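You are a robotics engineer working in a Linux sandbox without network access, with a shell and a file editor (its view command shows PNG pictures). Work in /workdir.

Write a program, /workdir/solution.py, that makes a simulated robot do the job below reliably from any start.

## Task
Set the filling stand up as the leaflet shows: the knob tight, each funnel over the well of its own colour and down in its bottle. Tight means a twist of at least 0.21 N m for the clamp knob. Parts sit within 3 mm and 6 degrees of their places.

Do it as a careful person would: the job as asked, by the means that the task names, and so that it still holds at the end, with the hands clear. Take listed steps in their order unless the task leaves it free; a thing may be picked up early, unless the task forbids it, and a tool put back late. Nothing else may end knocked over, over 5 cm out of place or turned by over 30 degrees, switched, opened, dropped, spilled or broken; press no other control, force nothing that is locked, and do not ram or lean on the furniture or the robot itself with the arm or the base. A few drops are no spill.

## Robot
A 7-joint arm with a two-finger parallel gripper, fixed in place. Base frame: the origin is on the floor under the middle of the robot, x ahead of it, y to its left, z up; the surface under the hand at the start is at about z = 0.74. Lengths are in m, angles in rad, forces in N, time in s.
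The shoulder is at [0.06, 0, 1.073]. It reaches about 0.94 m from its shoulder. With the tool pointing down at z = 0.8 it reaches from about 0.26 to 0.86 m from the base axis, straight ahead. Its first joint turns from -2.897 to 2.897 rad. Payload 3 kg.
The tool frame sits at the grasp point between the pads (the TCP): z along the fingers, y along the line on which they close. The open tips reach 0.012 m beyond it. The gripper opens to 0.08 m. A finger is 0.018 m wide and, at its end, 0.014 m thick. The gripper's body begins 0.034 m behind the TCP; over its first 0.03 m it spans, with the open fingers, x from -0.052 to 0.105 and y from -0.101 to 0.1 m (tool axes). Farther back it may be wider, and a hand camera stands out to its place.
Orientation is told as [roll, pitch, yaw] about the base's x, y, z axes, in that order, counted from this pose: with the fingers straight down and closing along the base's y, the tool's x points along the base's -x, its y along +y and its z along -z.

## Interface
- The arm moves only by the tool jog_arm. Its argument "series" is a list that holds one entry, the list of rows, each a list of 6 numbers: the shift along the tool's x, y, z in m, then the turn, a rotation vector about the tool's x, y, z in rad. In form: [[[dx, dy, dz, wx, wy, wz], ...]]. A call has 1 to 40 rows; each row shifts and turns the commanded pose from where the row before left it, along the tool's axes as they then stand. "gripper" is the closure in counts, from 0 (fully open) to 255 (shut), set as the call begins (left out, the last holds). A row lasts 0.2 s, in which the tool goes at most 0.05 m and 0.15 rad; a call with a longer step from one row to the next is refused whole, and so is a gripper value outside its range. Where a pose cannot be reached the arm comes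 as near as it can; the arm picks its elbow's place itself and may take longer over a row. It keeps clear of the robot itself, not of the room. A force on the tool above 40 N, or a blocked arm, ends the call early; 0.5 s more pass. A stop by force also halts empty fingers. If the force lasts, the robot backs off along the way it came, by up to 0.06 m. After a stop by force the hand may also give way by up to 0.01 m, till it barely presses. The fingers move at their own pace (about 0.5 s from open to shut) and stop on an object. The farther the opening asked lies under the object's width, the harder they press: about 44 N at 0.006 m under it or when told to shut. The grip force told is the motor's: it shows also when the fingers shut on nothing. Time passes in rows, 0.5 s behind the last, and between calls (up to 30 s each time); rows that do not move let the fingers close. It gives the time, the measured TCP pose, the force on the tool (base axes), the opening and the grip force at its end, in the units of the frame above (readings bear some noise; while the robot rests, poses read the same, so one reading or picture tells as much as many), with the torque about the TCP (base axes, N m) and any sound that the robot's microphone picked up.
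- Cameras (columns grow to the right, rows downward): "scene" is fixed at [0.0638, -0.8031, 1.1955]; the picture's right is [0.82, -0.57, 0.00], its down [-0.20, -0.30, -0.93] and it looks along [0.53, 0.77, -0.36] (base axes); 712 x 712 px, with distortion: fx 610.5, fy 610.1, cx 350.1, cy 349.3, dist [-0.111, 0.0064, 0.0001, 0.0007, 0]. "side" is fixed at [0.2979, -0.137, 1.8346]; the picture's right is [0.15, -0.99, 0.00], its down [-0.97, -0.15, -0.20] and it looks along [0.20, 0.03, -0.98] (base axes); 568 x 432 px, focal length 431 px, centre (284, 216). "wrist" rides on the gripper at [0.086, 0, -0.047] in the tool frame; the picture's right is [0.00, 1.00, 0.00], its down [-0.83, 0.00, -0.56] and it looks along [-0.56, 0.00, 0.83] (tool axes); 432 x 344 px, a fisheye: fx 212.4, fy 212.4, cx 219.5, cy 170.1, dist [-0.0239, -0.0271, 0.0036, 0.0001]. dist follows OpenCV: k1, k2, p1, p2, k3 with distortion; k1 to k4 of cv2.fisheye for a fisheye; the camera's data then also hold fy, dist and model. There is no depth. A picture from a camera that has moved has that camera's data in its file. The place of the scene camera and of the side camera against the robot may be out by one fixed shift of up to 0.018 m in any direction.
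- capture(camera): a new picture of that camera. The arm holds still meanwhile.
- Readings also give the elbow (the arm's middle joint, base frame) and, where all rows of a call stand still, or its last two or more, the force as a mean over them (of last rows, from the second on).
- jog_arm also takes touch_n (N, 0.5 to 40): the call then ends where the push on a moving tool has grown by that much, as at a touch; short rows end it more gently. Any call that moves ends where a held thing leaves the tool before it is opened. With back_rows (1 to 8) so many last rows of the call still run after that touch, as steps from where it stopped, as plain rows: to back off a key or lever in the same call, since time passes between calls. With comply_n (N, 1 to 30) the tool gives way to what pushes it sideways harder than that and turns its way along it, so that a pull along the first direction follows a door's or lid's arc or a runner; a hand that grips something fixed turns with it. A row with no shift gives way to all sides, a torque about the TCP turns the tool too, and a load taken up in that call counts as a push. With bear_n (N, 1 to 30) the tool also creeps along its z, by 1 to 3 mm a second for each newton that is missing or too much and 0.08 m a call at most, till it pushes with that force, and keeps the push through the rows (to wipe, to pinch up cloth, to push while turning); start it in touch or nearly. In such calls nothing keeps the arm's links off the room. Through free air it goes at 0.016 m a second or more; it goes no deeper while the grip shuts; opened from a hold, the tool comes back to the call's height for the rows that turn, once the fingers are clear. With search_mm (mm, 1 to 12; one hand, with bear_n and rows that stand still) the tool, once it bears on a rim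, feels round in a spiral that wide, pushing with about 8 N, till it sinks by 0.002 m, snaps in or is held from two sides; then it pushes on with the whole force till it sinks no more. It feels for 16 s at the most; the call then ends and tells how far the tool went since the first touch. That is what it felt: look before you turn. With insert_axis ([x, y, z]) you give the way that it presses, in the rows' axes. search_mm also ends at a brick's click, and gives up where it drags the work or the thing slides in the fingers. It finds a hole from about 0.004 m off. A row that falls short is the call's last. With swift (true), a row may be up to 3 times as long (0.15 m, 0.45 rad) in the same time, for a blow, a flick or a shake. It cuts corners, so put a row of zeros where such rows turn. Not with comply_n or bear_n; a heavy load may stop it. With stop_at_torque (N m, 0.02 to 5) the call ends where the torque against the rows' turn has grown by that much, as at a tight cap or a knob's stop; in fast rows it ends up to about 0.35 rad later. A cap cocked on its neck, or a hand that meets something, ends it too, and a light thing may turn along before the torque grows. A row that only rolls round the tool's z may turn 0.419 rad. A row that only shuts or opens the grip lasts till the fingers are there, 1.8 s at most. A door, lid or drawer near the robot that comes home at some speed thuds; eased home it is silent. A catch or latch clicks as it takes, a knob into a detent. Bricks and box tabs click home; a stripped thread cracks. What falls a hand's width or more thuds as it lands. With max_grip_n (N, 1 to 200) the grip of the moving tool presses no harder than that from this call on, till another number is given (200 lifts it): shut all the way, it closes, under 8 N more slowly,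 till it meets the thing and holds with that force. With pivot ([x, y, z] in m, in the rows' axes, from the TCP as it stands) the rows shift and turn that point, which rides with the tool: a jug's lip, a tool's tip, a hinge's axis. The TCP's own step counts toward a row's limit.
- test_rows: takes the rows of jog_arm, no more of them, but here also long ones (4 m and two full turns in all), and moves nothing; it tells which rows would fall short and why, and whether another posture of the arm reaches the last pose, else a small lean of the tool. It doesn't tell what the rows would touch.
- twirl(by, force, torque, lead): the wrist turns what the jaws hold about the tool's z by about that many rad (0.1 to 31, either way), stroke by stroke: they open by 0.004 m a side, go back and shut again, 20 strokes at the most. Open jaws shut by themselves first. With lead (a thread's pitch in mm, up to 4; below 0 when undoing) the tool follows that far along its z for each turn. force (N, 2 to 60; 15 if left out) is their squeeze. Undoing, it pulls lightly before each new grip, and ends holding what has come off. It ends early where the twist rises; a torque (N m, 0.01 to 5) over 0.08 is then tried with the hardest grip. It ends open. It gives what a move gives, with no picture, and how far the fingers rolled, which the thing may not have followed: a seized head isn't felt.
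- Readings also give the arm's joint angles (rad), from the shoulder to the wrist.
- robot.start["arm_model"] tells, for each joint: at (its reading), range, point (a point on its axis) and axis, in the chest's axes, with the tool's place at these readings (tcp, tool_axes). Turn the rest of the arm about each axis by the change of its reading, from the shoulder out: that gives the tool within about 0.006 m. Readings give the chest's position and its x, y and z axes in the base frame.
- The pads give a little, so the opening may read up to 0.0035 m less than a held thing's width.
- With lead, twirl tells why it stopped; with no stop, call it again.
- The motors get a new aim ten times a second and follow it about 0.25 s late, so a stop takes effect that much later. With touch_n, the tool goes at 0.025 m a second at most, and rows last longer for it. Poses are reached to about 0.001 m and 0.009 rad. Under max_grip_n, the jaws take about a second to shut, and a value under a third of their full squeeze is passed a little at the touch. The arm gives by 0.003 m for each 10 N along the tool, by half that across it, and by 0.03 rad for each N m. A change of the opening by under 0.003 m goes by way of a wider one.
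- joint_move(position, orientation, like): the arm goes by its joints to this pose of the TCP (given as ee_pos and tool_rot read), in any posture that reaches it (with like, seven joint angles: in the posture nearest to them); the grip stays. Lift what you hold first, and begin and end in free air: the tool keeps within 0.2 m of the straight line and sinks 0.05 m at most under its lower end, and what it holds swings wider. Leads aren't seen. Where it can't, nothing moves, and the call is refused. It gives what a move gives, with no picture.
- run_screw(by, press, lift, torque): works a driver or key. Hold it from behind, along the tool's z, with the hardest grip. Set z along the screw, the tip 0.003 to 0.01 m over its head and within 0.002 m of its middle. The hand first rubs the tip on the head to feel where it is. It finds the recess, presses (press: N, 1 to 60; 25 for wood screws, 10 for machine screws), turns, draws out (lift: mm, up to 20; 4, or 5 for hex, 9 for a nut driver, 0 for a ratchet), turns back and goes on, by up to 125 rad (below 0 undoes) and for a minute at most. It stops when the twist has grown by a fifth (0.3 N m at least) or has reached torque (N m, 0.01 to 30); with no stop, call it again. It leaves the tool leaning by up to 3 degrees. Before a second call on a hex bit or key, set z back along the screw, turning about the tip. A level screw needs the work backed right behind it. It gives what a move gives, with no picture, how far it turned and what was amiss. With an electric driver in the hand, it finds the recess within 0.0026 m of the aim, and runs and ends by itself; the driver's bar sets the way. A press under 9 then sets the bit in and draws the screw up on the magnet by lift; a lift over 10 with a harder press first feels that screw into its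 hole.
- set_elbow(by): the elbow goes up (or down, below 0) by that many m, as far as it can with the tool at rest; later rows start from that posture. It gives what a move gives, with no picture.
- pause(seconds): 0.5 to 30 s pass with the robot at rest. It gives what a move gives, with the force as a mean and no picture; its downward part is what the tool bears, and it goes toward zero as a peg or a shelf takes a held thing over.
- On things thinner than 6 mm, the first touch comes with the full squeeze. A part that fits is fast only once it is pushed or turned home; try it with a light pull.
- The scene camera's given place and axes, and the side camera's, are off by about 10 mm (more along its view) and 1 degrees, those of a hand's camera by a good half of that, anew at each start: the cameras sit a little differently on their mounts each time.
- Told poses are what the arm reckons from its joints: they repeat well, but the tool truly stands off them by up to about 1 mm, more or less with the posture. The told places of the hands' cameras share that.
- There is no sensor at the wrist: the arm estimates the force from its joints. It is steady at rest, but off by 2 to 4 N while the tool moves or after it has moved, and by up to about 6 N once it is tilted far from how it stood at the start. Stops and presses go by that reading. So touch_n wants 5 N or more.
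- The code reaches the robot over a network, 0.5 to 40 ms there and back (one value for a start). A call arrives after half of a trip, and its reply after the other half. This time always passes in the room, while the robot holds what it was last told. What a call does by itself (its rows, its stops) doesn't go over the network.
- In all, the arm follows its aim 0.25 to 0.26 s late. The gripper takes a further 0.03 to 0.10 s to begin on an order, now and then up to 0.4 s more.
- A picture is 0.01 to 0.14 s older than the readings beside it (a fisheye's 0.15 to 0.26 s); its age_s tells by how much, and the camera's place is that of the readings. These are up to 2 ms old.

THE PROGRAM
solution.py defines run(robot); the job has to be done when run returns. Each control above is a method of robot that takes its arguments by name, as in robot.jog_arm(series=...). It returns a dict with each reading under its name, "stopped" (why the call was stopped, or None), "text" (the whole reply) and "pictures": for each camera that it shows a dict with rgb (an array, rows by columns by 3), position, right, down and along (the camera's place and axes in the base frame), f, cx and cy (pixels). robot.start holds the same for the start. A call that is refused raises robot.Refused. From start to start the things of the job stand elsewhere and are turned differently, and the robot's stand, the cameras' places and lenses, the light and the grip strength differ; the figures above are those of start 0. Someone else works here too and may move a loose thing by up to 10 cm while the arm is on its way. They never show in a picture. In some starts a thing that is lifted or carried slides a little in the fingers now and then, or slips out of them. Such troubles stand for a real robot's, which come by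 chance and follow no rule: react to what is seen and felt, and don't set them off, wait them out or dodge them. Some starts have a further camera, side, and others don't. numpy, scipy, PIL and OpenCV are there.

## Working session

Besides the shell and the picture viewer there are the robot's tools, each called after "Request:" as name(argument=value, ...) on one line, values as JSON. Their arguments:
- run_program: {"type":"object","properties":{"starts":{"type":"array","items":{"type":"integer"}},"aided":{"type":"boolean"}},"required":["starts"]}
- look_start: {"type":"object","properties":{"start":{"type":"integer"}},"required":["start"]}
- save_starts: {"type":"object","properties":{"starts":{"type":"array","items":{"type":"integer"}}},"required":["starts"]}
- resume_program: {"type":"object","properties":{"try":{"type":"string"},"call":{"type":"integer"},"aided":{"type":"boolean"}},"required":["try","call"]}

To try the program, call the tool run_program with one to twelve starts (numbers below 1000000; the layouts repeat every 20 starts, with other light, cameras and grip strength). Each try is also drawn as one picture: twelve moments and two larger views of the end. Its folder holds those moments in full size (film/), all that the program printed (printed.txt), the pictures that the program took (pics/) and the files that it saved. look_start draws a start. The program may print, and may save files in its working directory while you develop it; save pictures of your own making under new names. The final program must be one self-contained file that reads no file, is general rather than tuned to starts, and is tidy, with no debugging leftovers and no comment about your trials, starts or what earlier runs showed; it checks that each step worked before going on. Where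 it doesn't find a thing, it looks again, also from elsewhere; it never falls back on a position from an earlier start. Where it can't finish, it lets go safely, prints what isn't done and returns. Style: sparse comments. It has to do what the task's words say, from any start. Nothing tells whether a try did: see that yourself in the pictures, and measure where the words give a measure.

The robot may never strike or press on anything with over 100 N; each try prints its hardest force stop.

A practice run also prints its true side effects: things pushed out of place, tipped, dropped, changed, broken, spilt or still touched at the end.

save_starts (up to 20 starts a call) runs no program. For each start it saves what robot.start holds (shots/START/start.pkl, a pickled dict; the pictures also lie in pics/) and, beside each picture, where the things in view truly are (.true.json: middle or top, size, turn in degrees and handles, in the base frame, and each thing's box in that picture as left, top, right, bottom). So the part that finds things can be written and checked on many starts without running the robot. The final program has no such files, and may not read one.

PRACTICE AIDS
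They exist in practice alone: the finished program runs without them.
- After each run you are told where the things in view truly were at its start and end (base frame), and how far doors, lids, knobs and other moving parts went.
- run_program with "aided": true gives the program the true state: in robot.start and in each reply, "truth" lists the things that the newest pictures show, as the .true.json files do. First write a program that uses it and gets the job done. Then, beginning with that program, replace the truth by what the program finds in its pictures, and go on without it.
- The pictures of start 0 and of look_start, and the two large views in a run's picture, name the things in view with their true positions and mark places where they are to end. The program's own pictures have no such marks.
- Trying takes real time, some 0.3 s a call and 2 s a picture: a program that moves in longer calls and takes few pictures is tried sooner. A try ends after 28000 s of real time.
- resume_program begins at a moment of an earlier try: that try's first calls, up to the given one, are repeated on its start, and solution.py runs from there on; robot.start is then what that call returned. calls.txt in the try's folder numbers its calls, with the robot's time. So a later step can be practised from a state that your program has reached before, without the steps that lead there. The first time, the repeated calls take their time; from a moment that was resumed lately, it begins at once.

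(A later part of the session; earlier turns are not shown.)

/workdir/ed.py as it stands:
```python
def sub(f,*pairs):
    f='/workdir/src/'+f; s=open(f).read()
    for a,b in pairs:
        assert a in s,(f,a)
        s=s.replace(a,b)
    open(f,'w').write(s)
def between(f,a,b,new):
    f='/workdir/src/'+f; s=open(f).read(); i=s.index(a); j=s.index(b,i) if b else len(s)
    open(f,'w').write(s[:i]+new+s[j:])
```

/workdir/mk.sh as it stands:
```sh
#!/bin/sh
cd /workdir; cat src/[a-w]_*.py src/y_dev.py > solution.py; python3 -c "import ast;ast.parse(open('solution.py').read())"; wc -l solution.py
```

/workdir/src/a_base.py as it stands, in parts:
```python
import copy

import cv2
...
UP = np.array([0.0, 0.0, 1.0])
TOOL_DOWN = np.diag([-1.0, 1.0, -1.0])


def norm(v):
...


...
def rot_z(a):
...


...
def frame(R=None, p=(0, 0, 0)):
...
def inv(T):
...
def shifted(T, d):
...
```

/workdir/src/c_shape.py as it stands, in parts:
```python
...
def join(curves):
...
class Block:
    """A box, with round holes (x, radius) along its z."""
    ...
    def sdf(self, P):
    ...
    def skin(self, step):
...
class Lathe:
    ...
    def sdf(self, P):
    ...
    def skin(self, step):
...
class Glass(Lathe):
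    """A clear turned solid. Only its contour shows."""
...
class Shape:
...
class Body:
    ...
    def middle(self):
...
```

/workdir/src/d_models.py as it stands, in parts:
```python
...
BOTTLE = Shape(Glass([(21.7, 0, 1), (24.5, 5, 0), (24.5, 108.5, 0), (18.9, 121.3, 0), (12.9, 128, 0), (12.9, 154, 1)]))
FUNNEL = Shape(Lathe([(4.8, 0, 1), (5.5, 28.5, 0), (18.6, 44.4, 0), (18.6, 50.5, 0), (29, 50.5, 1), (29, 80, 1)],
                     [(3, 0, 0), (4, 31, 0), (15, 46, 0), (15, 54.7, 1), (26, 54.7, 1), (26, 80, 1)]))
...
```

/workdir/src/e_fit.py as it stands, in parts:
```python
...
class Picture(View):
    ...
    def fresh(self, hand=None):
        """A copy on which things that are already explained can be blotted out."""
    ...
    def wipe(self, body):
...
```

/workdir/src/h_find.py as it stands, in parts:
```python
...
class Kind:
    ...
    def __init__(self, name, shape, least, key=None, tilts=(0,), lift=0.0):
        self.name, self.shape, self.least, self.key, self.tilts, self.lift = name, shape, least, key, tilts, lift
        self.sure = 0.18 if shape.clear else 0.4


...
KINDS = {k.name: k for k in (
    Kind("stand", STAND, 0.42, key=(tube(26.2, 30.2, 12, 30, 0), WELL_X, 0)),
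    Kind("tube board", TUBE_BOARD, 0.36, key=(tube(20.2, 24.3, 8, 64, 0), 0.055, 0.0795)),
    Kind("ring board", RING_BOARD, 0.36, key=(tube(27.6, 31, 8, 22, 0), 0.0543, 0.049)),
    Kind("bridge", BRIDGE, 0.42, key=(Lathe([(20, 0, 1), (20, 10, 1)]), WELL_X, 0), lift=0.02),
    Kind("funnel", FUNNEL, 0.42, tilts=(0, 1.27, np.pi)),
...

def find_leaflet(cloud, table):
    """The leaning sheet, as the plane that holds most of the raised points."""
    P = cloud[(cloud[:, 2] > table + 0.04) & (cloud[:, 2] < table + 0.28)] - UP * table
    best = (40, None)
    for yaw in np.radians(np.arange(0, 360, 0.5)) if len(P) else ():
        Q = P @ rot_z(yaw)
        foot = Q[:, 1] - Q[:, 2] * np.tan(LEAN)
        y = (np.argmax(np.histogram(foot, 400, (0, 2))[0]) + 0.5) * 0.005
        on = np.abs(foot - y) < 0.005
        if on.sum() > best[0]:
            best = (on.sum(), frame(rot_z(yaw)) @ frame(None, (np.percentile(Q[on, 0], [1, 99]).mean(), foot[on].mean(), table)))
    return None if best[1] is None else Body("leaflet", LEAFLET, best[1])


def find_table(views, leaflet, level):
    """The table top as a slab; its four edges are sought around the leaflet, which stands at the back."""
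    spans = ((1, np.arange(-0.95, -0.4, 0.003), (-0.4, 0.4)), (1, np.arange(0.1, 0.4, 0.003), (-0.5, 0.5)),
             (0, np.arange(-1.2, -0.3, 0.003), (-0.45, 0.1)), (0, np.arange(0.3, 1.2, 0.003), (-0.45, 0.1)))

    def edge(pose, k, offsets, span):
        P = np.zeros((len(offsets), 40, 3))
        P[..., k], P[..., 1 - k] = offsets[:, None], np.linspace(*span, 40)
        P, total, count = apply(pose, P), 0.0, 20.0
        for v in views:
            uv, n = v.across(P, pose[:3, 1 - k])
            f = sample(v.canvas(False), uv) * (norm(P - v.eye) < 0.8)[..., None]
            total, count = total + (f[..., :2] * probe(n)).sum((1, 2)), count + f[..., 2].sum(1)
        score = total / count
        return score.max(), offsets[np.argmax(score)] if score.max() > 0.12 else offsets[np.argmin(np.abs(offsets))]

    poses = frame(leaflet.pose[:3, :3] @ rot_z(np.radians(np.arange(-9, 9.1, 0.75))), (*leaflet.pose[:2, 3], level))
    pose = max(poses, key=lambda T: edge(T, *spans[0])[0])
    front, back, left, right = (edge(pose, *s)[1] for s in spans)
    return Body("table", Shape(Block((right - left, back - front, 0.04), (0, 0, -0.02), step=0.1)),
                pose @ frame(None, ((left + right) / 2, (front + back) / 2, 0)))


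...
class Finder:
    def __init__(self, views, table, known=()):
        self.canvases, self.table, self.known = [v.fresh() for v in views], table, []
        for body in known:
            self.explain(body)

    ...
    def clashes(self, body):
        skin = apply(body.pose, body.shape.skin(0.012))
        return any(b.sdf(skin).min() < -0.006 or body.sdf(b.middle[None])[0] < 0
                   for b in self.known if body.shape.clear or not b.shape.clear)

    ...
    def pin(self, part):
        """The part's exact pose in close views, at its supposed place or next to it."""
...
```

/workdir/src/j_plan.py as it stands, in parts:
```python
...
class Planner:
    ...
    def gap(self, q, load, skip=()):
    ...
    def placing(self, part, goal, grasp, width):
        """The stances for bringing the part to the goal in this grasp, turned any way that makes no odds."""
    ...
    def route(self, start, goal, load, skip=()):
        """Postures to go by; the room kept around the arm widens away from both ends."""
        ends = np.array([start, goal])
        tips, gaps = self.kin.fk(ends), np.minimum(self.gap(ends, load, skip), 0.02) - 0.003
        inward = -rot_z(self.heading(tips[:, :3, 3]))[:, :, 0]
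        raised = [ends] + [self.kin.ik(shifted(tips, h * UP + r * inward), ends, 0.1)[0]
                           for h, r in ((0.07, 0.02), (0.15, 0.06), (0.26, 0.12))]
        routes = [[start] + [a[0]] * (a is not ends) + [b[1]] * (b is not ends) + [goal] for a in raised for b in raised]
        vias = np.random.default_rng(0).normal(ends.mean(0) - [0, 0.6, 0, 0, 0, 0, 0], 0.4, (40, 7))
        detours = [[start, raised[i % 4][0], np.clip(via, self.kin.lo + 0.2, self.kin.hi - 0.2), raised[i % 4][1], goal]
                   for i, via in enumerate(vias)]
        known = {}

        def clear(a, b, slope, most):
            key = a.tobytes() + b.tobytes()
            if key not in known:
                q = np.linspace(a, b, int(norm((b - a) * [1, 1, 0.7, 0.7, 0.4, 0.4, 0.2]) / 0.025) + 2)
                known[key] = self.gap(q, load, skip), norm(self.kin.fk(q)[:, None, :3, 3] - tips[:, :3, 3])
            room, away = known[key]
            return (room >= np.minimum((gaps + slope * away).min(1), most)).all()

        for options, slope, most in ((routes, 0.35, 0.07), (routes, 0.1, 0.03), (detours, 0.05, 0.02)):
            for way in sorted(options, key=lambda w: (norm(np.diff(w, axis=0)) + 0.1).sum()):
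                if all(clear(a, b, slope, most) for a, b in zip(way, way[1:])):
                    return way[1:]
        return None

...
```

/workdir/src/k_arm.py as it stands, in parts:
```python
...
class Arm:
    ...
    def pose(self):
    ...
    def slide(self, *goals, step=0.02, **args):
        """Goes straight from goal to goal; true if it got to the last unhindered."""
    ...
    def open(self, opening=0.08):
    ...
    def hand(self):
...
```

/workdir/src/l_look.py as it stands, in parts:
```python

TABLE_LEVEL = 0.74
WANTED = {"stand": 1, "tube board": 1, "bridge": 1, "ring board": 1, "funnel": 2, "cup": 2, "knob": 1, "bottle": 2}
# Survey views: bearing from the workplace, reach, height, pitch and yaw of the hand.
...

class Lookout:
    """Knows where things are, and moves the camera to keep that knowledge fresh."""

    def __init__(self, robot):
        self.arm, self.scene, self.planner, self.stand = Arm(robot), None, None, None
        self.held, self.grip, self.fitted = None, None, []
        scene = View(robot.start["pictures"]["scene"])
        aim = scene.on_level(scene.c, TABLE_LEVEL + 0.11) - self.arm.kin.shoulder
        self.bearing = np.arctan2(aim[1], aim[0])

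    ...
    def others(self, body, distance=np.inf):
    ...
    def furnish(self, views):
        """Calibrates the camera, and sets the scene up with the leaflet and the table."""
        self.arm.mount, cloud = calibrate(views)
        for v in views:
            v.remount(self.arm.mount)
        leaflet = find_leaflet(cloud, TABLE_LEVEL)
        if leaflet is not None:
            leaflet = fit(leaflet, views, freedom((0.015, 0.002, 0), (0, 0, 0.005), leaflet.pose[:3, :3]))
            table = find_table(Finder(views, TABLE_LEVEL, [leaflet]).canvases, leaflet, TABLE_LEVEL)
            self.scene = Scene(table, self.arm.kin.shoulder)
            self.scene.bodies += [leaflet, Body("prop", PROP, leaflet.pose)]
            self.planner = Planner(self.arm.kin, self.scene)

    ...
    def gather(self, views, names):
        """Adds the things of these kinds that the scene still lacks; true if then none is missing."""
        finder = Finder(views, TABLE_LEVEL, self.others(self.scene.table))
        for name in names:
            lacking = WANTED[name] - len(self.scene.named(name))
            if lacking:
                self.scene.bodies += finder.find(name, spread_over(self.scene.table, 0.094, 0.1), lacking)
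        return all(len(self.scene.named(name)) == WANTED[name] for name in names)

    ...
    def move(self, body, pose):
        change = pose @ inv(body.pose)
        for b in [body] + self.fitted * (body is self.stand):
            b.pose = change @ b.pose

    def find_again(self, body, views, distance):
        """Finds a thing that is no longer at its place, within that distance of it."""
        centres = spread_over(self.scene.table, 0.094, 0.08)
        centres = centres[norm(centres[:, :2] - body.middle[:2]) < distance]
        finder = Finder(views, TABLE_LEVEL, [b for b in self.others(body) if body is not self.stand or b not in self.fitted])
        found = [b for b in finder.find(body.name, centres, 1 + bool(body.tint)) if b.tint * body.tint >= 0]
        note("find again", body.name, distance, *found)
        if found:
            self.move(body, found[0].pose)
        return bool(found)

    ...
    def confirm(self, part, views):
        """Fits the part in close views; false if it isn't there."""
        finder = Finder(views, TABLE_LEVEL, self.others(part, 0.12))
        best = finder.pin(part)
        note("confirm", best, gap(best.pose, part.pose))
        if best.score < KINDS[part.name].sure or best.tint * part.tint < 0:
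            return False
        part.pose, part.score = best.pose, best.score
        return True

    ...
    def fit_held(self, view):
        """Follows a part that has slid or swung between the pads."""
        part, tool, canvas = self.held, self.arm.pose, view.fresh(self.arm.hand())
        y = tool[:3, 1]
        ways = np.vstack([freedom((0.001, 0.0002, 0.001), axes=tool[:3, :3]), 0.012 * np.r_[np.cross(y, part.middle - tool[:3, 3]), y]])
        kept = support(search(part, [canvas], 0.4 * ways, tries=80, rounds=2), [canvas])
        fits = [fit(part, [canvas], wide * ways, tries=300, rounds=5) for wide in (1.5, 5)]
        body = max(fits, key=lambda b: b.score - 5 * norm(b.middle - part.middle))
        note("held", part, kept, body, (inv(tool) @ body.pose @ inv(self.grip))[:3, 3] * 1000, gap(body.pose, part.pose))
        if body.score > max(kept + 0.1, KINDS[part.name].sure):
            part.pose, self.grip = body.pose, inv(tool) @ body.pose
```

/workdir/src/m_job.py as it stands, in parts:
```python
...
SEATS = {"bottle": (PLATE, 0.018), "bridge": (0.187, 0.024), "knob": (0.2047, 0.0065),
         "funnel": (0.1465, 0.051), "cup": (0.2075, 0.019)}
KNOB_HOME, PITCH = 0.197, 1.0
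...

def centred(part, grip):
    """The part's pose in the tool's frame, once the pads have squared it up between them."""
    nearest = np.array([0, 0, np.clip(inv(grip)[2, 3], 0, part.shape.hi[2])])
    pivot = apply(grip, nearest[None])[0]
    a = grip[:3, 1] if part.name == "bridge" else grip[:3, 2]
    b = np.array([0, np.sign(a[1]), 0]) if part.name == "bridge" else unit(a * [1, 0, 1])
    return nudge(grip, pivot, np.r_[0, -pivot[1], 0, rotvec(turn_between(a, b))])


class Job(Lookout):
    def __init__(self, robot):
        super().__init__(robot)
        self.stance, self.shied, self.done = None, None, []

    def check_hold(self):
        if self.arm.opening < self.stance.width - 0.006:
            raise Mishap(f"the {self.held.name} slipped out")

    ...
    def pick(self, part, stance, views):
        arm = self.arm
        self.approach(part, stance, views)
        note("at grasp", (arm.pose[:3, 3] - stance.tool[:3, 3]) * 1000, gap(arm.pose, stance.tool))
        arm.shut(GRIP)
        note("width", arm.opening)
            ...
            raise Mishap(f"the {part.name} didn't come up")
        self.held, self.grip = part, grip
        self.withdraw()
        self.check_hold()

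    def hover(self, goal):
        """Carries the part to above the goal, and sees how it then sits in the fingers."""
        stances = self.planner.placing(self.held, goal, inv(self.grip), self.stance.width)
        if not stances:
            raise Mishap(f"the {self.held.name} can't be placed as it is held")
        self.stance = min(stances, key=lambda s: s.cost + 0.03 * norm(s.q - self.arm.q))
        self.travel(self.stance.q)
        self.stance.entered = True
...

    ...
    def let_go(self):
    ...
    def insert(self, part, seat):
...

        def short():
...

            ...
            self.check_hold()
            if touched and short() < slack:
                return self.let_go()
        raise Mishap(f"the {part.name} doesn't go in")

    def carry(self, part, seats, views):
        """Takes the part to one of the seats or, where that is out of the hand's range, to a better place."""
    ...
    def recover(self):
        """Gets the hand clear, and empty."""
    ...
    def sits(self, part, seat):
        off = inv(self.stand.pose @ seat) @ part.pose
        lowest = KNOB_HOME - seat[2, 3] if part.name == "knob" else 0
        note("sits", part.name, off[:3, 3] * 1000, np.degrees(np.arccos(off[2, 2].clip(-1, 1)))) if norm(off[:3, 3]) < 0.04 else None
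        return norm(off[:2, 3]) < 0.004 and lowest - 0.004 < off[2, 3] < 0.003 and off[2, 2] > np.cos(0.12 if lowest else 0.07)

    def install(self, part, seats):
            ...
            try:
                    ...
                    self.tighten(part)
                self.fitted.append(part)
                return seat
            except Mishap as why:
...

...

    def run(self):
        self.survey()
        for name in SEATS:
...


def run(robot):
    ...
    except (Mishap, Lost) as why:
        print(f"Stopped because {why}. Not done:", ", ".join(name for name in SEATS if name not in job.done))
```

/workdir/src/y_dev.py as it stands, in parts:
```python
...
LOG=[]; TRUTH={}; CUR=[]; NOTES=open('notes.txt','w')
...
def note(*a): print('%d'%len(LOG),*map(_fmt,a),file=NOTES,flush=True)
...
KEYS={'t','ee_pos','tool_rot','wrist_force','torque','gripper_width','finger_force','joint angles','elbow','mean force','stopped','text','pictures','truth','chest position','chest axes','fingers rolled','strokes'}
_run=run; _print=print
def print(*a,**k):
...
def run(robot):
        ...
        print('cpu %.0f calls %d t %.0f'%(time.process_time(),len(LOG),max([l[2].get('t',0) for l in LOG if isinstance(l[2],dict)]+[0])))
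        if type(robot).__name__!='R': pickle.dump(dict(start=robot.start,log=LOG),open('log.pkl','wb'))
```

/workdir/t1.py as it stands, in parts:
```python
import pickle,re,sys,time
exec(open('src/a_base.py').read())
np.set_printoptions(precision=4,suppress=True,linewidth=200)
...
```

```bash
cd /workdir; export OMP_NUM_THREADS=1 OPENBLAS_NUM_THREADS=1; cat > e1.py <<'E'
from ed import *
sub('d_models.py',("FUNNEL = Shape(","""# Between the fingers, the glass shows a slimmer contour.
HELD_BOTTLE = Shape(Glass([(20.5, 0, 1), (23.3, 5, 0), (23.1, 105, 0), (22.2, 113, 0), (18.4, 121.3, 0), (12.5, 128, 0),
                           (12.5, 154, 1)]))
FUNNEL = Shape("""))
sub('h_find.py',
("self.sure = 0.18 if shape.clear else 0.4","self.sure = 0.2 if shape.clear else 0.4"),
("Shape(Block((right - left, back - front, 0.04), (0, 0, -0.02), step=0.1))","Shape(Block((right - left, back - front, 0.04), (0, 0, -0.02), step=0.008))"),
("""    def __init__(self, views, table, known=()):
        self.canvases, self.table, self.known = [v.fresh() for v in views], table, []
        for body in known:
""","""    def __init__(self, views, known=(), table=None):
        self.canvases, self.table, self.known = [v.fresh() for v in views], TABLE_LEVEL, []
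        for v in self.canvases if table else ():
            v.wipe(table)
        for body in known:
"""),
("""        return any(b.sdf(skin).min() < -0.006 or body.sdf(b.middle[None])[0] < 0
                   for b in self.known if body.shape.clear or not b.shape.clear)""",
"""        return skin[:, 2].min() < TABLE_LEVEL - 0.006 or any(b.sdf(skin).min() < -0.006 or body.sdf(b.middle[None])[0] < 0
                                                             for b in self.known if body.shape.clear or not b.shape.clear)"""),
("self.canvases, self.table, self.known = [v.fresh() for v in views], TABLE_LEVEL, []","self.canvases, self.known = [v.fresh() for v in views], []"),
("self.table","TABLE_LEVEL"),
("def find_leaflet(cloud, table):","def find_leaflet(cloud):"),
("P = cloud[(cloud[:, 2] > table + 0.04) & (cloud[:, 2] < table + 0.28)] - UP * table","P = cloud[np.abs(cloud[:, 2] - TABLE_LEVEL - 0.16) < 0.12] - UP * TABLE_LEVEL"),
("""            best = (on.sum(), frame(rot_z(yaw)) @ frame(None, (np.percentile(Q[on, 0], [1, 99]).mean(), foot[on].mean(), table)))""",
"""            place = np.percentile(Q[on, 0], [1, 99]).mean(), foot[on].mean(), TABLE_LEVEL
            best = (on.sum(), frame(rot_z(yaw)) @ frame(None, place))"""),
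("def find_table(views, leaflet, level):","def find_table(views, leaflet):"),
("(*leaflet.pose[:2, 3], level))","(*leaflet.pose[:2, 3], TABLE_LEVEL))"),
)
sub('a_base.py',("TOOL_DOWN = np.diag([-1.0, 1.0, -1.0])\n","TOOL_DOWN = np.diag([-1.0, 1.0, -1.0])\nTABLE_LEVEL = 0.74\n"))
sub('l_look.py',
("TABLE_LEVEL = 0.74\n",""),
("find_leaflet(cloud, TABLE_LEVEL)","find_leaflet(cloud)"),
("find_table(Finder(views, TABLE_LEVEL, [leaflet]).canvases, leaflet, TABLE_LEVEL)","find_table(Finder(views, [leaflet]).canvases, leaflet)"),
("Finder(views, TABLE_LEVEL, self.others(self.scene.table))","Finder(views, self.others(self.scene.table), self.scene.table)"),
("""        finder = Finder(views, TABLE_LEVEL, [b for b in self.others(body) if body is not self.stand or b not in self.fitted])
""","""        known = [b for b in self.others(body) if body is not self.stand or b not in self.fitted]
        finder = Finder(views, known, self.scene.table)
"""),
("""        finder = Finder(views, TABLE_LEVEL, self.others(part, 0.12))
        best = finder.pin(part)
        note("confirm", best, gap(best.pose, part.pose))
        if best.score < KINDS[part.name].sure or best.tint * part.tint < 0:
            return False
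""","""        best = Finder(views, self.others(part, 0.12), self.scene.table).pin(part)
        note("confirm", best, gap(best.pose, part.pose))
        felt = part is self.felt and norm(best.middle - part.middle) < 0.008
        if best.score < KINDS[part.name].sure * (0.4 if felt else 1) or best.tint * part.tint < 0:
            return False
"""),
("self.held, self.grip, self.fitted = None, None, []","self.held, self.grip, self.felt, self.fitted = None, None, None, []"),
("""        part, tool, canvas = self.held, self.arm.pose, view.fresh(self.arm.hand())
""","""        tool, canvas = self.arm.pose, view.fresh(self.arm.hand())
        part = Body(self.held.name, HELD_BOTTLE if self.held.shape.clear else self.held.shape, self.held.pose)
"""),
("            part.pose, self.grip = body.pose, inv(tool) @ body.pose","            self.held.pose, self.grip = body.pose, inv(tool) @ body.pose"),
)
sub('m_job.py',
("""            if touched and short() < slack:
                return self.let_go()
""","""            if touched and short() < slack:
                self.let_go()
                self.felt, part.pose = part, self.stand.pose @ seat
                return
"""),
("        self.held, self.grip = part, grip\n","        self.held, self.grip, self.felt = part, grip, None\n"),
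("""        lowest = KNOB_HOME - seat[2, 3] if part.name == "knob" else 0
""","""        lowest = KNOB_HOME - seat[2, 3] if part.name == "knob" else 0
        slack = 0.008 if part.shape.clear else 0.003
"""),
("lowest - 0.004 < off[2, 3] < 0.003 and","lowest - slack - 0.001 < off[2, 3] < slack and"),
("""                self.fitted.append(part)
""","""                if part.shape.clear:
                    part.pose = shifted(part.pose, UP * ((self.stand.pose @ seat)[2, 3] - part.pose[2, 3]))
                self.fitted.append(part)
"""),
("""        print(f"Stopped because {why}. Not done:", ", ".join(name for name in SEATS if name not in job.done))
""","""        print(f"Stopped because {why}. Not done:", ", ".join(name for name in SEATS if name not in job.done))
        job.give_up()
"""),
("""    def run(self):
""","""    def give_up(self):
        \"\"\"Puts down what the hand holds, at worst straight below, and takes the hand away.\"\"\"
        arm = self.arm
        with contextlib.suppress(Mishap):
            self.recover()
        with contextlib.suppress(Mishap):
            if self.held is not None:
                arm.slide(shifted(arm.pose, UP * (TABLE_LEVEL - arm.pose[2, 3])), step=0.005, touch_n=7)
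                arm.open()
            arm.slide(shifted(arm.pose, 0.06 * UP), touch_n=9)

    def run(self):
"""),
)
sub('a_base.py',("import copy\n","import contextlib\nimport copy\n"))
sub('j_plan.py',
("for h, r in ((0.07, 0.02), (0.15, 0.06), (0.26, 0.12))]","for h, r in ((0.07, 0), (0.14, 0), (0.15, 0.06), (0.26, 0.12))]"),
("raised[i % 4][0]","raised[i % 5][0]"),("raised[i % 4][1]","raised[i % 5][1]"),
("""        for options, slope, most in ((routes, 0.35, 0.07), (routes, 0.1, 0.03), (detours, 0.05, 0.02)):""",
"""        for options, slope, most in ((routes, 0.35, 0.07), (routes, 0.1, 0.03), (routes + detours, 0.05, 0.02),
                                     (routes + detours, 0.02, 0.008)):"""),
)
sub('y_dev.py',("pickle.dump(dict(start=robot.start,log=LOG)","pickle.dump(dict(start=robot.start,log=LOG,mount=JOBS[0].arm.mount)"),
("_run=run;","""JOBS=[]; _init=Job.__init__
def _i(s,r): JOBS.append(s); _init(s,r)
Job.__init__=_i
_run=run;"""))
E
python3 e1.py && ./mk.sh && grep -n "Finder(\|find_leaflet\|find_table" t8.py t9.py t16.py fake.py | head; sed -n 120,200p runs/014_start5/notes.txt | grep -v "stand stand" | cut -c1-200 | tail -32
```

```text
1979 solution.py
t8.py:21:    lf=find_leaflet(C[i][1],0.74); lf=fit(lf,V,freedom((0.015,0.002,0),(0,0,0.005),lf.pose[:3,:3]))
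t8.py:22:    F=Finder(V,0.74,[lf]); tb=find_table(F.canvases,lf,0.74); cs=spread_over(tb,0.094,0.1); out=[]
t9.py:7:    F=Finder(V,0.74,K); cs=spread_over(tb,0.094,0.1); out=[]; t=time.time()
t16.py:8:    F=Finder(V,0.74,K); cs=spread_over(tb,0.094,0.1); F.find('knob',cs); F.find('bottle',cs,2)
439 held bottle 0.18 err[3.8, 2.6, -2.9] t0.0/1; 0.3546 bottle 0.46 err[3.3, 3.3, -1.1] t2.3/1; [-2.67, 0.91, -1.94] (3.9mm 2.3deg)
441 put down bottle 0.18 err[2.3, 2.2, -0.8] t0.1/0; stopped in row 17: the force on the tool changed by as much as was ask
453 confirm bottle 0.42 err[-1.5, 0.8, 0.6] t0.0/0; (2.7mm 0.1deg)
453 plan 8 None 0 [0.0, -0.0, 141.5]
458 approach bottle 0.40 err[-1.3, 0.8, 0.7] t0.0/0; 0.3597 0.8712 (0.2mm 0.0deg)
461 approach bottle 0.42 err[-0.9, 0.6, 1.1] t0.0/0; 0.5091 0.9937 (0.6mm 0.0deg)
462 at grasp [-0.2, 0.83, -0.04] (0.9mm 0.0deg)
463 width 0.0245
467 held bottle 0.42 err[-0.3, -0.1, 0.7] t0.2/0; 0.3865 bottle 0.54 err[1.3, 2.5, -0.7] t0.8/0; [-4.05, 0.13, 1.5] (2.4mm 0.9deg)
470 held bottle 0.42 err[1.4, 2.5, -0.6] t0.1/1; 0.5478 bottle 0.55 err[1.6, 2.7, -0.4] t0.5/1; [-0.9, 0.0, -0.2] (0.4mm 0.5deg)
472 put down bottle 0.42 err[0.5, 1.7, -0.5] t0.1/0; stopped in row 19: the force on the tool changed by as much as was ask
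485 confirm bottle 0.33 err[-0.9, -0.4, 0.8] t0.0/0; (3.6mm 0.1deg)
485 plan 8 None 0 [0.0, 0.0, 141.5]
489 approach bottle 0.35 err[-0.9, -0.4, 1.3] t0.0/0; 0.4447 0.8704 (0.5mm 0.0deg)
492 approach bottle 0.36 err[-1.0, -0.4, 1.8] t0.0/0; 0.4221 0.9938 (0.5mm 0.0deg)
493 at grasp [-0.02, -0.04, 0.65] (0.6mm 0.2deg)
494 width 0.0235
498 held bottle 0.33 err[0.5, -0.6, 2.2] t0.2/0; 0.198 bottle 0.45 err[0.6, 2.4, -2.2] t0.2/0; [-2.99, 0.98, 4.39] (5.3mm 0.1deg)
501 held bottle 0.33 err[0.1, 2.3, -3.0] t0.2/0; 0.4623 bottle 0.46 err[0.1, 2.7, -3.4] t0.4/0; [-0.63, 0.13, 0.41] (0.4mm 0.3deg)
503 put down bottle 0.33 err[0.4, 2.5, -2.6] t0.0/0; stopped in row 20: the force on the tool changed by as much as was ask
516 confirm bottle 0.32 err[-0.2, -0.3, 0.7] t0.0/0; (4.4mm 0.0deg)
516 plan 8 None 0 [0.0, 0.0, 141.5]
520 approach bottle 0.34 err[-0.4, -0.2, 1.1] t0.0/0; 0.4125 0.8704 (0.4mm 0.0deg)
523 approach bottle 0.35 err[-0.5, 0.0, 1.3] t0.0/0; 0.4172 0.9937 (0.4mm 0.0deg)
524 at grasp [0.34, -0.11, -0.35] (0.5mm 0.4deg)
525 width 0.0245
529 held bottle 0.32 err[-0.4, -1.2, 1.6] t0.1/0; 0.2895 bottle 0.55 err[0.9, 2.9, -0.6] t1.6/0; [-5.68, 1.25, 2.27] (3.3mm 1.5deg)
529 PRINT Trying again: the bottle can't be placed as it is held
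529 PRINT Trying again: the bottle can't be placed as it is held
529 PRINT Trying again: the bottle can't be placed as it is held
529 PRINT Stopped because the bottle isn't in place. Not done: bottle, bridge, knob, funnel, cup
529 PRINT cpu 161 calls 529 t 959
```

```bash
cd /workdir; sed -n 120,200p runs/014_start5/notes.txt | grep -v "approach\|at grasp\|width" | cut -c1-200 | head -34
```

```text
350 stand stand 0.70 err[-0.3, 0.6, 0.4] t0.2/0 y-0.3; (0.2mm 0.0deg)
351 over bottle 0.22 err[9.1, -3.6, -7.4] t0.5/4; [0.54, -0.28, 22.73]
352 down 0.01653 [0.6, -1.1, 1.2] stopped in row 6: the force on the tool changed by as much as was aske
353 KEYS the tool went since the first touch=[-0.0021, -0.0002, -0.0008]
353 search 0.01563 None
354 KEYS the tool went since the first touch=[-0.0014, 0.0011, -0.0005]
354 search 0.01513 None
357 held bottle 0.22 err[9.1, -3.2, -5.5] t0.5/4; 0.3023 bottle 0.35 err[9.0, -3.3, -4.7] t3.0/4; [-3.56, -0.07, -1.18] (4.2mm 3.0deg)
357 stand stand 0.71 err[-0.3, 0.5, 0.5] t0.3/0 y-0.3; (0.2mm 0.0deg)
358 over bottle 0.22 err[8.6, -3.9, -5.6] t0.2/4; [-0.36, 0.77, 22.47]
359 down 0.01487 [1.1, 1.4, -0.7] stopped in row 6: the force on the tool changed by as much as was aske
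360 KEYS the tool went since the first touch=[-0.0005, 0.0011, -0.0007]
360 search 0.01397 None
361 KEYS the tool went since the first touch=[-0.002, -0.0007, -0.001]
361 search 0.01307 None
364 held bottle 0.22 err[6.0, -3.6, -8.6] t0.4/4; 0.1592 bottle 0.27 err[4.1, -2.0, -5.2] t0.2/4; [2.98, 0.87, -3.19] (4.0mm 0.3deg)
364 stand stand 0.68 err[-0.1, 0.7, 0.4] t0.5/0 y-0.3; (0.3mm 0.0deg)
365 over bottle 0.22 err[9.4, -3.5, -6.5] t0.2/4; [0.25, 0.05, 23.6]
366 down 0.0157 [0.7, 0.0, 1.2] stopped in row 7: the force on the tool changed by as much as was aske
367 KEYS the tool went since the first touch=[-0.001, 0.0005, -0.0004]
367 search 0.0153 None
368 KEYS the tool went since the first touch=[-0.0008, -0.0005, 0.0]
368 search 0.0152 None
368 PRINT Trying again: the bottle doesn't go in
373 held bottle 0.22 err[6.5, 5.7, -5.0] t0.1/6; 0.1478 bottle 0.49 err[0.8, 1.6, -7.7] t6.0/6; [-0.23, -0.07, 2.85] (15.2mm 6.0deg)
375 put down bottle 0.22 err[0.6, 0.8, -7.1] t0.1/0; stopped in row 23: the force on the tool changed by as much as was ask
387 confirm bottle 0.41 err[-1.4, 0.1, 0.8] t0.0/0; (8.5mm 0.1deg)
387 plan 0.01449 0.063 0 [0.0, 0.0, 141.5]
401 held bottle 0.41 err[-0.5, 0.3, 1.1] t0.1/0; 0.3572 bottle 0.53 err[0.8, 2.8, -1.0] t0.9/0; [-3.75, 0.42, 2.11] (2.7mm 0.8deg)
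405 held bottle 0.41 err[2.7, 0.9, -0.3] t0.1/1; 0.3073 bottle 0.33 err[5.5, 1.0, -0.1] t0.4/1; [-2.21, 0.03, -0.11] (3.4mm 0.5deg)
405 stand stand 0.72 err[-0.3, 0.6, 0.5] t0.9/0 y-0.3; (0.2mm 0.0deg)
408 held bottle 0.41 err[2.0, 0.2, -1.1] t0.3/1; 0.281 bottle 0.36 err[4.0, 0.6, -0.3] t0.8/1; [-1.48, 0.38, -0.71] (2.8mm 0.5deg)
408 stand stand 0.72 err[-0.2, 0.9, 0.4] t1.6/0 y-0.3; (0.3mm 0.0deg)
409 over bottle 0.41 err[1.4, 2.0, -3.8] t0.2/1; [0.35, 0.02, 23.35]
```

```bash
cd /workdir; export OMP_NUM_THREADS=1 OPENBLAS_NUM_THREADS=1; cat > e2.py <<'E'
from ed import *
sub('l_look.py',
("""        change = pose @ inv(body.pose)
        for b in [body] + self.fitted * (body is self.stand):
            b.pose = change @ b.pose
""","""        for rider in self.fitted if body is self.stand else ():
            rider.pose = pose @ np.linalg.solve(body.pose, rider.pose)
        body.pose = pose
"""),
("            self.held.pose, self.grip = body.pose, inv(tool) @ body.pose",
"""            self.grip = centred(part, inv(tool) @ body.pose)
            self.held.pose = tool @ self.grip"""))
s=open('src/m_job.py').read(); i=s.index('def centred'); j=s.index('class Job'); c=s[i:j]
sub('m_job.py',(c,''),
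("""        stances = self.planner.placing(self.held, goal, inv(self.grip), self.stance.width)
        if not stances:
""","""        stances = self.planner.placing(self.held, goal, inv(self.grip), self.stance.width)
        if not stances and np.less(gap(inv(self.grip), self.stance.grasp), (0.005, 0.1)).all():
            stances = self.planner.placing(self.held, goal, self.stance.grasp, self.stance.width)
        if not stances:
"""))
sub('l_look.py',("class Lookout:",c+"class Lookout:"))
E
python3 e2.py && ./mk.sh
```

```text
1982 solution.py
```

Request:
run_program(starts=[5,6,0,9], aided=true)

```text
start 5: the program ran to its end; ended at 527 s after 350 calls; force stops 0; side effects: none; picture: runs/015_start5/film.png
truly, at the start (base frame, m): filling stand middle [0.541, -0.012, 0.845], turned -15.0 degrees; funnel bridge middle [0.567, 0.254, 0.765], turned -98.0 degrees; open bottle middle [0.725, 0.066, 0.817], turned -170.0 degrees; filling funnel middle [0.836, -0.398, 0.78], turned 5.0 degrees; strainer cup middle [0.629, -0.513, 0.756], turned -6.0 degrees; open bottle middle [0.803, 0.314, 0.817], turned 122.0 degrees; filling funnel middle [0.607, -0.254, 0.788], turned 175.0 degrees; strainer cup middle [0.469, -0.167, 0.756], turned 74.0 degrees; clamp knob middle [0.584, -0.393, 0.757], turned 176.0 degrees; parts board middle [0.641, 0.243, 0.751], turned -98.0 degrees
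truly, at the end (base frame, m): filling stand middle [0.541, -0.012, 0.845], turned -15.0 degrees; funnel bridge middle [0.541, -0.012, 0.932], turned 165.0 degrees; open bottle middle [0.608, -0.031, 0.83], turned -159.0 degrees; filling funnel middle [0.836, -0.398, 0.78], turned 5.0 degrees; strainer cup middle [0.629, -0.513, 0.756], turned -6.0 degrees; open bottle middle [0.474, 0.007, 0.83], turned -170.0 degrees; filling funnel middle [0.607, -0.254, 0.788], turned 175.0 degrees; strainer cup middle [0.469, -0.167, 0.756], turned 74.0 degrees; clamp knob middle [0.541, -0.012, 0.953], turned -150.0 degrees; parts board middle [0.641, 0.243, 0.751], turned -98.0 degrees
Stopped because the knob wasn't found. Not done: knob, funnel, cup
cpu 106 calls 350 t 527

start 6: the program ran to its end; ended at 532 s after 350 calls; force stops 0; side effects: none; picture: runs/015_start6/film.png
truly, at the start (base frame, m): filling stand middle [0.521, -0.205, 0.845], turned -89.0 degrees; funnel bridge middle [0.583, 0.07, 0.765], turned -90.0 degrees; open bottle middle [0.687, -0.189, 0.817], turned -6.0 degrees; filling funnel middle [0.687, -0.498, 0.788], turned -32.0 degrees; strainer cup middle [0.636, -0.34, 0.761], turned 88.0 degrees; open bottle middle [0.427, 0.024, 0.817], turned 22.0 degrees; filling funnel middle [0.721, -0.365, 0.788], turned 98.0 degrees; strainer cup middle [0.497, -0.524, 0.756], turned -24.0 degrees; clamp knob middle [0.387, -0.302, 0.749], turned 43.0 degrees
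truly, at the end (base frame, m): filling stand middle [0.521, -0.205, 0.845], turned -89.0 degrees; funnel bridge middle [0.521, -0.205, 0.932], turned -89.0 degrees; open bottle middle [0.522, -0.274, 0.83], turned -19.0 degrees; filling funnel middle [0.687, -0.498, 0.788], turned -32.0 degrees; strainer cup middle [0.636, -0.34, 0.761], turned 88.0 degrees; open bottle middle [0.521, -0.136, 0.83], turned -38.0 degrees; filling funnel middle [0.721, -0.365, 0.788], turned 98.0 degrees; strainer cup middle [0.497, -0.524, 0.756], turned -24.0 degrees; clamp knob middle [0.521, -0.205, 0.953], turned 60.0 degrees; parts board middle [0.658, 0.07, 0.751], turned -90.0 degrees
Stopped because the knob wasn't found. Not done: knob, funnel, cup
cpu 108 calls 350 t 532

start 0: the program ran to its end; ended at 546 s after 362 calls; force stops 0; side effects: none; picture: runs/015_start0/film.png
truly, at the start (base frame, m): filling stand middle [0.453, -0.059, 0.845], turned -82.0 degrees; funnel bridge middle [0.56, 0.225, 0.765], turned -58.0 degrees; open bottle middle [0.691, 0.324, 0.825], turned 180.0 degrees; filling funnel middle [0.487, -0.265, 0.78], turned -7.0 degrees; strainer cup middle [0.686, -0.211, 0.764], turned -169.0 degrees; open bottle middle [0.599, -0.011, 0.817], turned -26.0 degrees; filling funnel middle [0.425, -0.385, 0.78], turned -104.0 degrees; strainer cup middle [0.675, -0.351, 0.764], turned 74.0 degrees; clamp knob middle [0.833, -0.347, 0.749], turned 130.0 degrees; parts board middle [0.624, 0.265, 0.751], turned -58.0 degrees
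truly, at the end (base frame, m): filling stand middle [0.453, -0.059, 0.845], turned -82.0 degrees; funnel bridge middle [0.453, -0.058, 0.932], turned -82.0 degrees; open bottle middle [0.445, 0.009, 0.83], turned -177.0 degrees; filling funnel middle [0.487, -0.265, 0.78], turned -7.0 degrees; strainer cup middle [0.686, -0.211, 0.764], turned -169.0 degrees; open bottle middle [0.463, -0.126, 0.83], turned -62.0 degrees; filling funnel middle [0.425, -0.385, 0.78], turned -104.0 degrees; strainer cup middle [0.675, -0.351, 0.764], turned 74.0 degrees; clamp knob middle [0.453, -0.059, 0.953], turned 55.0 degrees; leaflet middle [0.924, -0.037, 0.873], turned -93.0 degrees; parts board middle [0.624, 0.265, 0.751], turned -58.0 degrees
Stopped because the knob can't be grasped. Not done: knob, funnel, cup
cpu 107 calls 362 t 546

start 9: the program ran to its end; ended at 491 s after 321 calls; force stops 1, the hardest at 66 N; side effects: none; picture: runs/015_start9/film.png
truly, at the start (base frame, m): filling stand middle [0.657, 0.227, 0.845], turned -81.0 degrees; funnel bridge middle [0.562, 0.57, 0.765], turned -94.0 degrees; open bottle middle [0.685, 0.361, 0.774], turned -9.0 degrees; filling funnel middle [0.666, -0.072, 0.788], turned 89.0 degrees; strainer cup middle [0.819, -0.166, 0.756], turned 102.0 degrees; open bottle middle [0.509, 0.343, 0.817], turned -131.0 degrees; filling funnel middle [0.825, -0.044, 0.78], turned -142.0 degrees; strainer cup middle [0.593, -0.103, 0.764], turned -88.0 degrees; clamp knob middle [0.522, 0.245, 0.749], turned -146.0 degrees; parts board middle [0.658, -0.02, 0.772], turned -90.0 degrees
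truly, at the end (base frame, m): filling stand middle [0.649, 0.222, 0.845], turned -86.0 degrees; funnel bridge middle [0.649, 0.222, 0.932], turned -87.0 degrees; open bottle middle [0.655, 0.155, 0.83], turned 7.0 degrees; filling funnel middle [0.666, -0.072, 0.788], turned 89.0 degrees; strainer cup middle [0.819, -0.166, 0.756], turned 102.0 degrees; open bottle middle [0.645, 0.289, 0.83], turned -171.0 degrees; filling funnel middle [0.825, -0.044, 0.78], turned -142.0 degrees; strainer cup middle [0.593, -0.103, 0.764], turned -88.0 degrees; clamp knob middle [0.649, 0.222, 0.953], turned -148.0 degrees; leaflet middle [0.904, 0.239, 0.873], turned -91.0 degrees
Trying again: the hand met something on its way to the bottle
Trying again: the bottle seems to have moved
Stopped because the knob can't be grasped. Not done: knob, funnel, cup
cpu 61 calls 321 t 491
```

```bash
cd /workdir; for s in 5 6 0 9; do echo "== $s"; grep -v "stand stand 0.[6-9]\|at grasp\|width\|survey\|pool funnel\|mount" runs/015_start$s/notes.txt | awk '/confirm knob/{f=1} f' | cut -c1-190 | head -22; done
```

```text
== 5
209 confirm knob 0.71 err[0.1, 0.2, -0.0] t0.0/0; (1.6mm 0.8deg)
209 plan 0.006773 0.0515 8.538e-07 [0.0, 0.0, 14.2]
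213 approach knob 0.68 err[0.0, 0.3, 0.0] t0.0/0; 0.5398 0.99 (0.1mm 0.0deg)
216 approach knob 0.67 err[-0.1, 0.4, 0.3] t0.0/0; 0.6662 0.9901 (0.3mm 0.0deg)
222 held knob 0.00 err[-0.6, 0.1, -0.3] t0.3/0; 0.7346 knob 0.74 err[-1.8, -0.2, 0.3] t0.3/0; [1.18, 0.43, -0.59] (1.4mm 0.2deg)
226 held knob 0.00 err[0.1, -0.1, -0.0] t0.0/0; 0.4941 knob 0.51 err[-0.9, -1.7, 1.3] t0.9/0; [1.77, 0.31, -1.35] (2.4mm 0.9deg)
229 held knob 0.00 err[-0.4, -0.3, 0.2] t0.0/0; 0.5502 knob 0.56 err[-1.6, -2.1, 1.2] t1.0/0; [2.06, 0.45, -1.06] (2.6mm 1.0deg)
230 over knob 0.71 err[-0.3, -0.4, -3.7] t0.0/0; [0.4, -0.43, 11.43]
231 down -0.0002677 [1.1, 1.6, -0.3] stopped in row 8: the force on the tool changed by as much as was aske
245 confirm knob 0.11 err[-2.8, -3.0, 5.7] t0.0/0; (6.7mm 0.0deg)
263 pool
263 pool knob 0.19 err[-90.8, 221.2, -10.0] t176.8/0; knob 0.16 err[79.9, -79.3, -206.2] t171.2/0; knob 0.15 err[-74.0, -139.4, -205.6] t164.7/0; knob 0.14 err[18.1, 56.2, -205.8] t170.2/0;
263 pool knob 0.19 err[-90.8, 221.2, -10.0] t176.8/0; knob 0.16 err[-111.6, 0.6, -195.3] t100.4/0; knob 0.16 err[79.9, -79.3, -206.2] t171.2/0; knob 0.15 err[-74.0, -139.4, -205.6] t164.7/0;
263 pool knob 0.21 err[-92.5, 220.0, -5.8] t41.3/0; knob 0.19 err[-90.8, 221.2, -10.0] t176.8/0; knob 0.16 err[-111.6, 0.6, -195.3] t100.4/0; knob 0.16 err[79.9, -79.3, -206.2] t171.2/0;
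263 find again knob 0.22
309 find again knob inf
349 find again knob inf
349 PRINT Stopped because the knob wasn't found. Not done: knob, funnel, cup
350 PRINT cpu 106 calls 350 t 527
== 6
211 confirm knob 0.64 err[-0.5, 0.3, -0.7] t0.0/0; (0.9mm 1.8deg)
211 plan 0.0401 0.0515 1.198 [0.25, -0.04, 17.66]
215 approach knob 0.63 err[-0.5, 0.3, -0.7] t0.0/0; 0.5776 0.9901 (0.1mm 0.0deg)
218 approach knob 0.63 err[-0.6, 0.4, -0.5] t0.0/0; 0.6554 0.9901 (0.2mm 0.0deg)
224 held knob 0.00 err[-0.5, 0.6, -0.3] t0.5/0; 0.7365 knob 0.75 err[-1.5, 1.4, 0.9] t0.7/0; [1.24, -0.28, -1.15] (1.8mm 0.2deg)
229 held knob 0.00 err[-0.3, 1.1, -0.4] t0.1/0; 0.6579 knob 0.67 err[-1.4, 1.9, 0.9] t0.1/0; [1.38, 0.11, -1.27] (1.9mm 0.0deg)
232 held knob 0.00 err[-0.0, 0.1, -0.8] t0.1/0; 0.7513 knob 0.76 err[-1.6, 1.1, 0.5] t0.3/0; [1.8, 0.02, -1.25] (2.2mm 0.1deg)
233 over knob 0.64 err[-0.7, 0.2, -4.7] t0.1/0; [-0.4, -0.25, 11.27]
234 down -0.000931 [0.8, 0.0, -0.1] stopped in row 10: the force on the tool changed by as much as was ask
247 confirm knob 0.07 err[0.4, -1.0, 8.3] t167.5/0; (25.3mm 167.9deg)
264 pool knob 0.03 err[118.0, -22.3, -197.8] t1.8/0;
264 pool knob 0.17 err[76.3, 176.0, -1.4] t176.5/0; knob 0.16 err[232.4, -31.1, 2.0] t162.1/0; knob 0.14 err[75.2, 142.3, 1.6] t170.9/0; knob 0.13 err[260.2, -22.3, 3.4] t176.7/0;
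264 pool knob 0.18 err[68.1, -37.3, -193.8] t73.7/0; knob 0.17 err[76.3, 176.0, -1.4] t176.5/0; knob 0.16 err[232.4, -31.1, 2.0] t162.1/0; knob 0.14 err[75.2, 142.3, 1.6] t170.9/0;
264 pool knob 0.18 err[68.1, -37.3, -193.8] t73.7/0; knob 0.18 err[229.5, -30.0, 7.5] t29.6/0; knob 0.17 err[76.3, 176.0, -1.4] t176.5/0; knob 0.16 err[232.4, -31.1, 2.0] t162.1/0;
264 find again knob 0.22
309 find again knob inf
349 find again knob inf
349 PRINT Stopped because the knob wasn't found. Not done: knob, funnel, cup
350 PRINT cpu 108 calls 350 t 532
== 0
209 confirm knob 0.64 err[1.5, -0.4, 0.4] t0.0/0; (0.8mm 0.3deg)
209 plan 2.279 0.0515 19.2 [-6.17, 0.24, 17.56]
216 approach knob 0.66 err[1.5, -0.4, 0.5] t0.0/0; 0.6559 0.875 (0.1mm 0.0deg)
219 approach knob 0.69 err[1.4, -0.5, 0.5] t0.0/0; 0.7062 0.99 (0.1mm 0.0deg)
225 held knob 0.00 err[1.1, 0.6, 0.6] t0.5/0; 0.6348 knob 0.67 err[1.6, -0.4, 2.1] t0.5/0; [1.14, 0.73, -1.09] (2.0mm 1.0deg)
230 held knob 0.00 err[0.3, -0.5, -0.4] t0.0/0; 0.6286 knob 0.62 err[0.0, -0.8, 0.5] t0.2/0; [0.53, 0.16, -0.78] (1.0mm 0.2deg)
233 held knob 0.00 err[0.1, -0.1, 0.1] t0.0/0; 0.6386 knob 0.63 err[-0.2, -0.8, 1.8] t0.8/0; [1.09, 0.13, -1.39] (1.9mm 0.8deg)
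234 over knob 0.64 err[0.7, 0.7, -2.4] t0.0/0; [0.32, -0.01, 11.78]
235 down -0.0002236 [-0.6, 0.4, 1.0] stopped in row 8: the force on the tool changed by as much as was aske
249 confirm knob 0.12 err[-17.4, 38.4, -0.3] t14.5/0; (40.6mm 14.5deg)
265 pool knob 0.03 err[103.5, 116.1, -204.4] t7.9/0; knob 0.02 err[184.3, -20.1, -198.4] t4.4/0;
265 pool knob 0.16 err[-65.6, 53.5, -205.3] t175.2/0; knob 0.16 err[-44.5, -77.5, -205.2] t172.8/0; knob 0.11 err[50.0, 60.8, -201.6] t162.4/0; knob 0.11 err[64.7, -23.0, -204.4] t178.8/0;
265 pool knob 0.17 err[-71.3, 52.7, -199.5] t91.3/0; knob 0.16 err[-65.6, 53.5, -205.3] t175.2/0; knob 0.16 err[-44.5, -77.5, -205.2] t172.8/0; knob 0.15 err[-71.8, 24.7, -201.1] t96.4/0;
265 pool knob 0.17 err[-71.3, 52.7, -199.5] t91.3/0; knob 0.16 err[-65.6, 53.5, -205.3] t175.2/0; knob 0.16 err[-44.5, -77.5, -205.2] t172.8/0; knob 0.15 err[-71.8, 24.7, -201.1] t96.4/0;
265 find again knob 0.22
309 find again knob inf
349 find again knob inf knob 0.41 err[398.3, 223.4, -197.2] t103.7/0;
361 confirm knob 0.53 err[399.2, 221.9, -199.4] t104.2/0; (2.4mm 5.0deg)
361 PRINT Stopped because the knob can't be grasped. Not done: knob, funnel, cup
362 PRINT cpu 107 calls 362 t 546
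== 9
282 confirm knob 0.74 err[0.8, 0.3, -0.5] t0.0/0; (1.8mm 3.8deg)
282 plan 0.02966 0.0515 0 [0.0, 0.0, 16.4]
283 KEYS stops so far=1, the hardest at 66 N
284 KEYS stops so far=1, the hardest at 66 N
285 KEYS stops so far=1, the hardest at 66 N
286 KEYS stops so far=1, the hardest at 66 N
287 KEYS stops so far=1, the hardest at 66 N
288 approach knob 0.75 err[0.7, 0.3, -0.6] t0.0/0; 0.7206 0.9901 (0.2mm 0.0deg)
289 KEYS stops so far=1, the hardest at 66 N
290 KEYS stops so far=1, the hardest at 66 N
291 approach knob 0.79 err[0.6, 0.4, -0.8] t0.0/0; 0.789 0.9901 (0.2mm 0.0deg)
292 KEYS stops so far=1, the hardest at 66 N
293 KEYS stops so far=1, the hardest at 66 N
294 KEYS stops so far=1, the hardest at 66 N
295 KEYS stops so far=1, the hardest at 66 N
296 KEYS stops so far=1, the hardest at 66 N
297 held knob 0.00 err[0.5, -0.1, -0.8] t0.1/0; 0.5965 knob 0.60 err[0.2, -0.2, 0.1] t0.2/0; [0.09, 0.26, -0.86] (0.9mm 0.2deg)
298 KEYS stops so far=1, the hardest at 66 N
299 KEYS stops so far=1, the hardest at 66 N
300 KEYS stops so far=1, the hardest at 66 N
301 held knob 0.00 err[-0.1, -0.8, -1.3] t0.0/0; 0.5522 knob 0.56 err[-0.1, -0.2, -0.7] t0.3/0; [-0.63, 0.19, -0.53] (0.8mm 0.3deg)
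302 KEYS stops so far=1, the hardest at 66 N
```

```bash
cd /workdir; grep -v "at grasp\|survey\|pool funnel\|mount" runs/015_start9/notes.txt | cut -c1-190 | head -40; grep -n -i "force" runs/015_start9/calls.txt | head -5 | cut -c1-300
```

```text
57 stand stand 0.73 err[0.4, -0.0, 0.7] t0.0/0 y0.3; (0.2mm 0.1deg)
69 stand stand 0.72 err[0.6, -0.0, 0.6] t0.0/0 y0.3; (0.2mm 0.0deg)
69 confirm bottle 0.27 err[0.3, -2.2, 1.6] t81.6/82; (3.1mm 5.5deg)
69 plan 2.176 0.063 28.8 [-0.15, 0.08, 143.31]
76 approach bottle 0.29 err[0.2, -2.3, 1.6] t81.6/82; 0.3456 0.9936 (0.1mm 0.0deg)
77 PRINT Trying again: the hand met something on its way to the bottle
79 KEYS stops so far=1, the hardest at 66 N
80 KEYS stops so far=1, the hardest at 66 N
81 KEYS stops so far=1, the hardest at 66 N
82 KEYS stops so far=1, the hardest at 66 N
84 KEYS stops so far=1, the hardest at 66 N
85 KEYS stops so far=1, the hardest at 66 N
86 KEYS stops so far=1, the hardest at 66 N
87 KEYS stops so far=1, the hardest at 66 N
89 KEYS stops so far=1, the hardest at 66 N
90 KEYS stops so far=1, the hardest at 66 N
91 KEYS stops so far=1, the hardest at 66 N
92 KEYS stops so far=1, the hardest at 66 N
93 KEYS stops so far=1, the hardest at 66 N
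94 stand stand 0.77 err[1.1, -0.3, 1.1] t0.0/0 y1.2; (9.1mm 4.1deg)
94 confirm bottle 0.21 err[-7.1, -1.1, 8.2] t82.3/90; (41.0mm 0.7deg)
94 plan 2.025 0.063 7.657 [0.0, 0.0, 138.0]
95 KEYS stops so far=1, the hardest at 66 N
96 KEYS stops so far=1, the hardest at 66 N
97 KEYS stops so far=1, the hardest at 66 N
98 KEYS stops so far=1, the hardest at 66 N
99 KEYS stops so far=1, the hardest at 66 N
100 approach bottle 0.18 err[-7.2, -0.9, 8.3] t82.3/90; 0.0987 0.9684 (0.2mm 0.0deg)
101 KEYS stops so far=1, the hardest at 66 N
102 KEYS stops so far=1, the hardest at 66 N
103 approach bottle 0.08 err[-7.3, -0.9, 8.1] t82.4/90; -0.02655 0.8671 (0.1mm 0.1deg)
103 PRINT Trying again: the bottle seems to have moved
104 KEYS stops so far=1, the hardest at 66 N
105 KEYS stops so far=1, the hardest at 66 N
106 KEYS stops so far=1, the hardest at 66 N
107 KEYS stops so far=1, the hardest at 66 N
109 KEYS stops so far=1, the hardest at 66 N
110 KEYS stops so far=1, the hardest at 66 N
111 KEYS stops so far=1, the hardest at 66 N
112 KEYS stops so far=1, the hardest at 66 N
```

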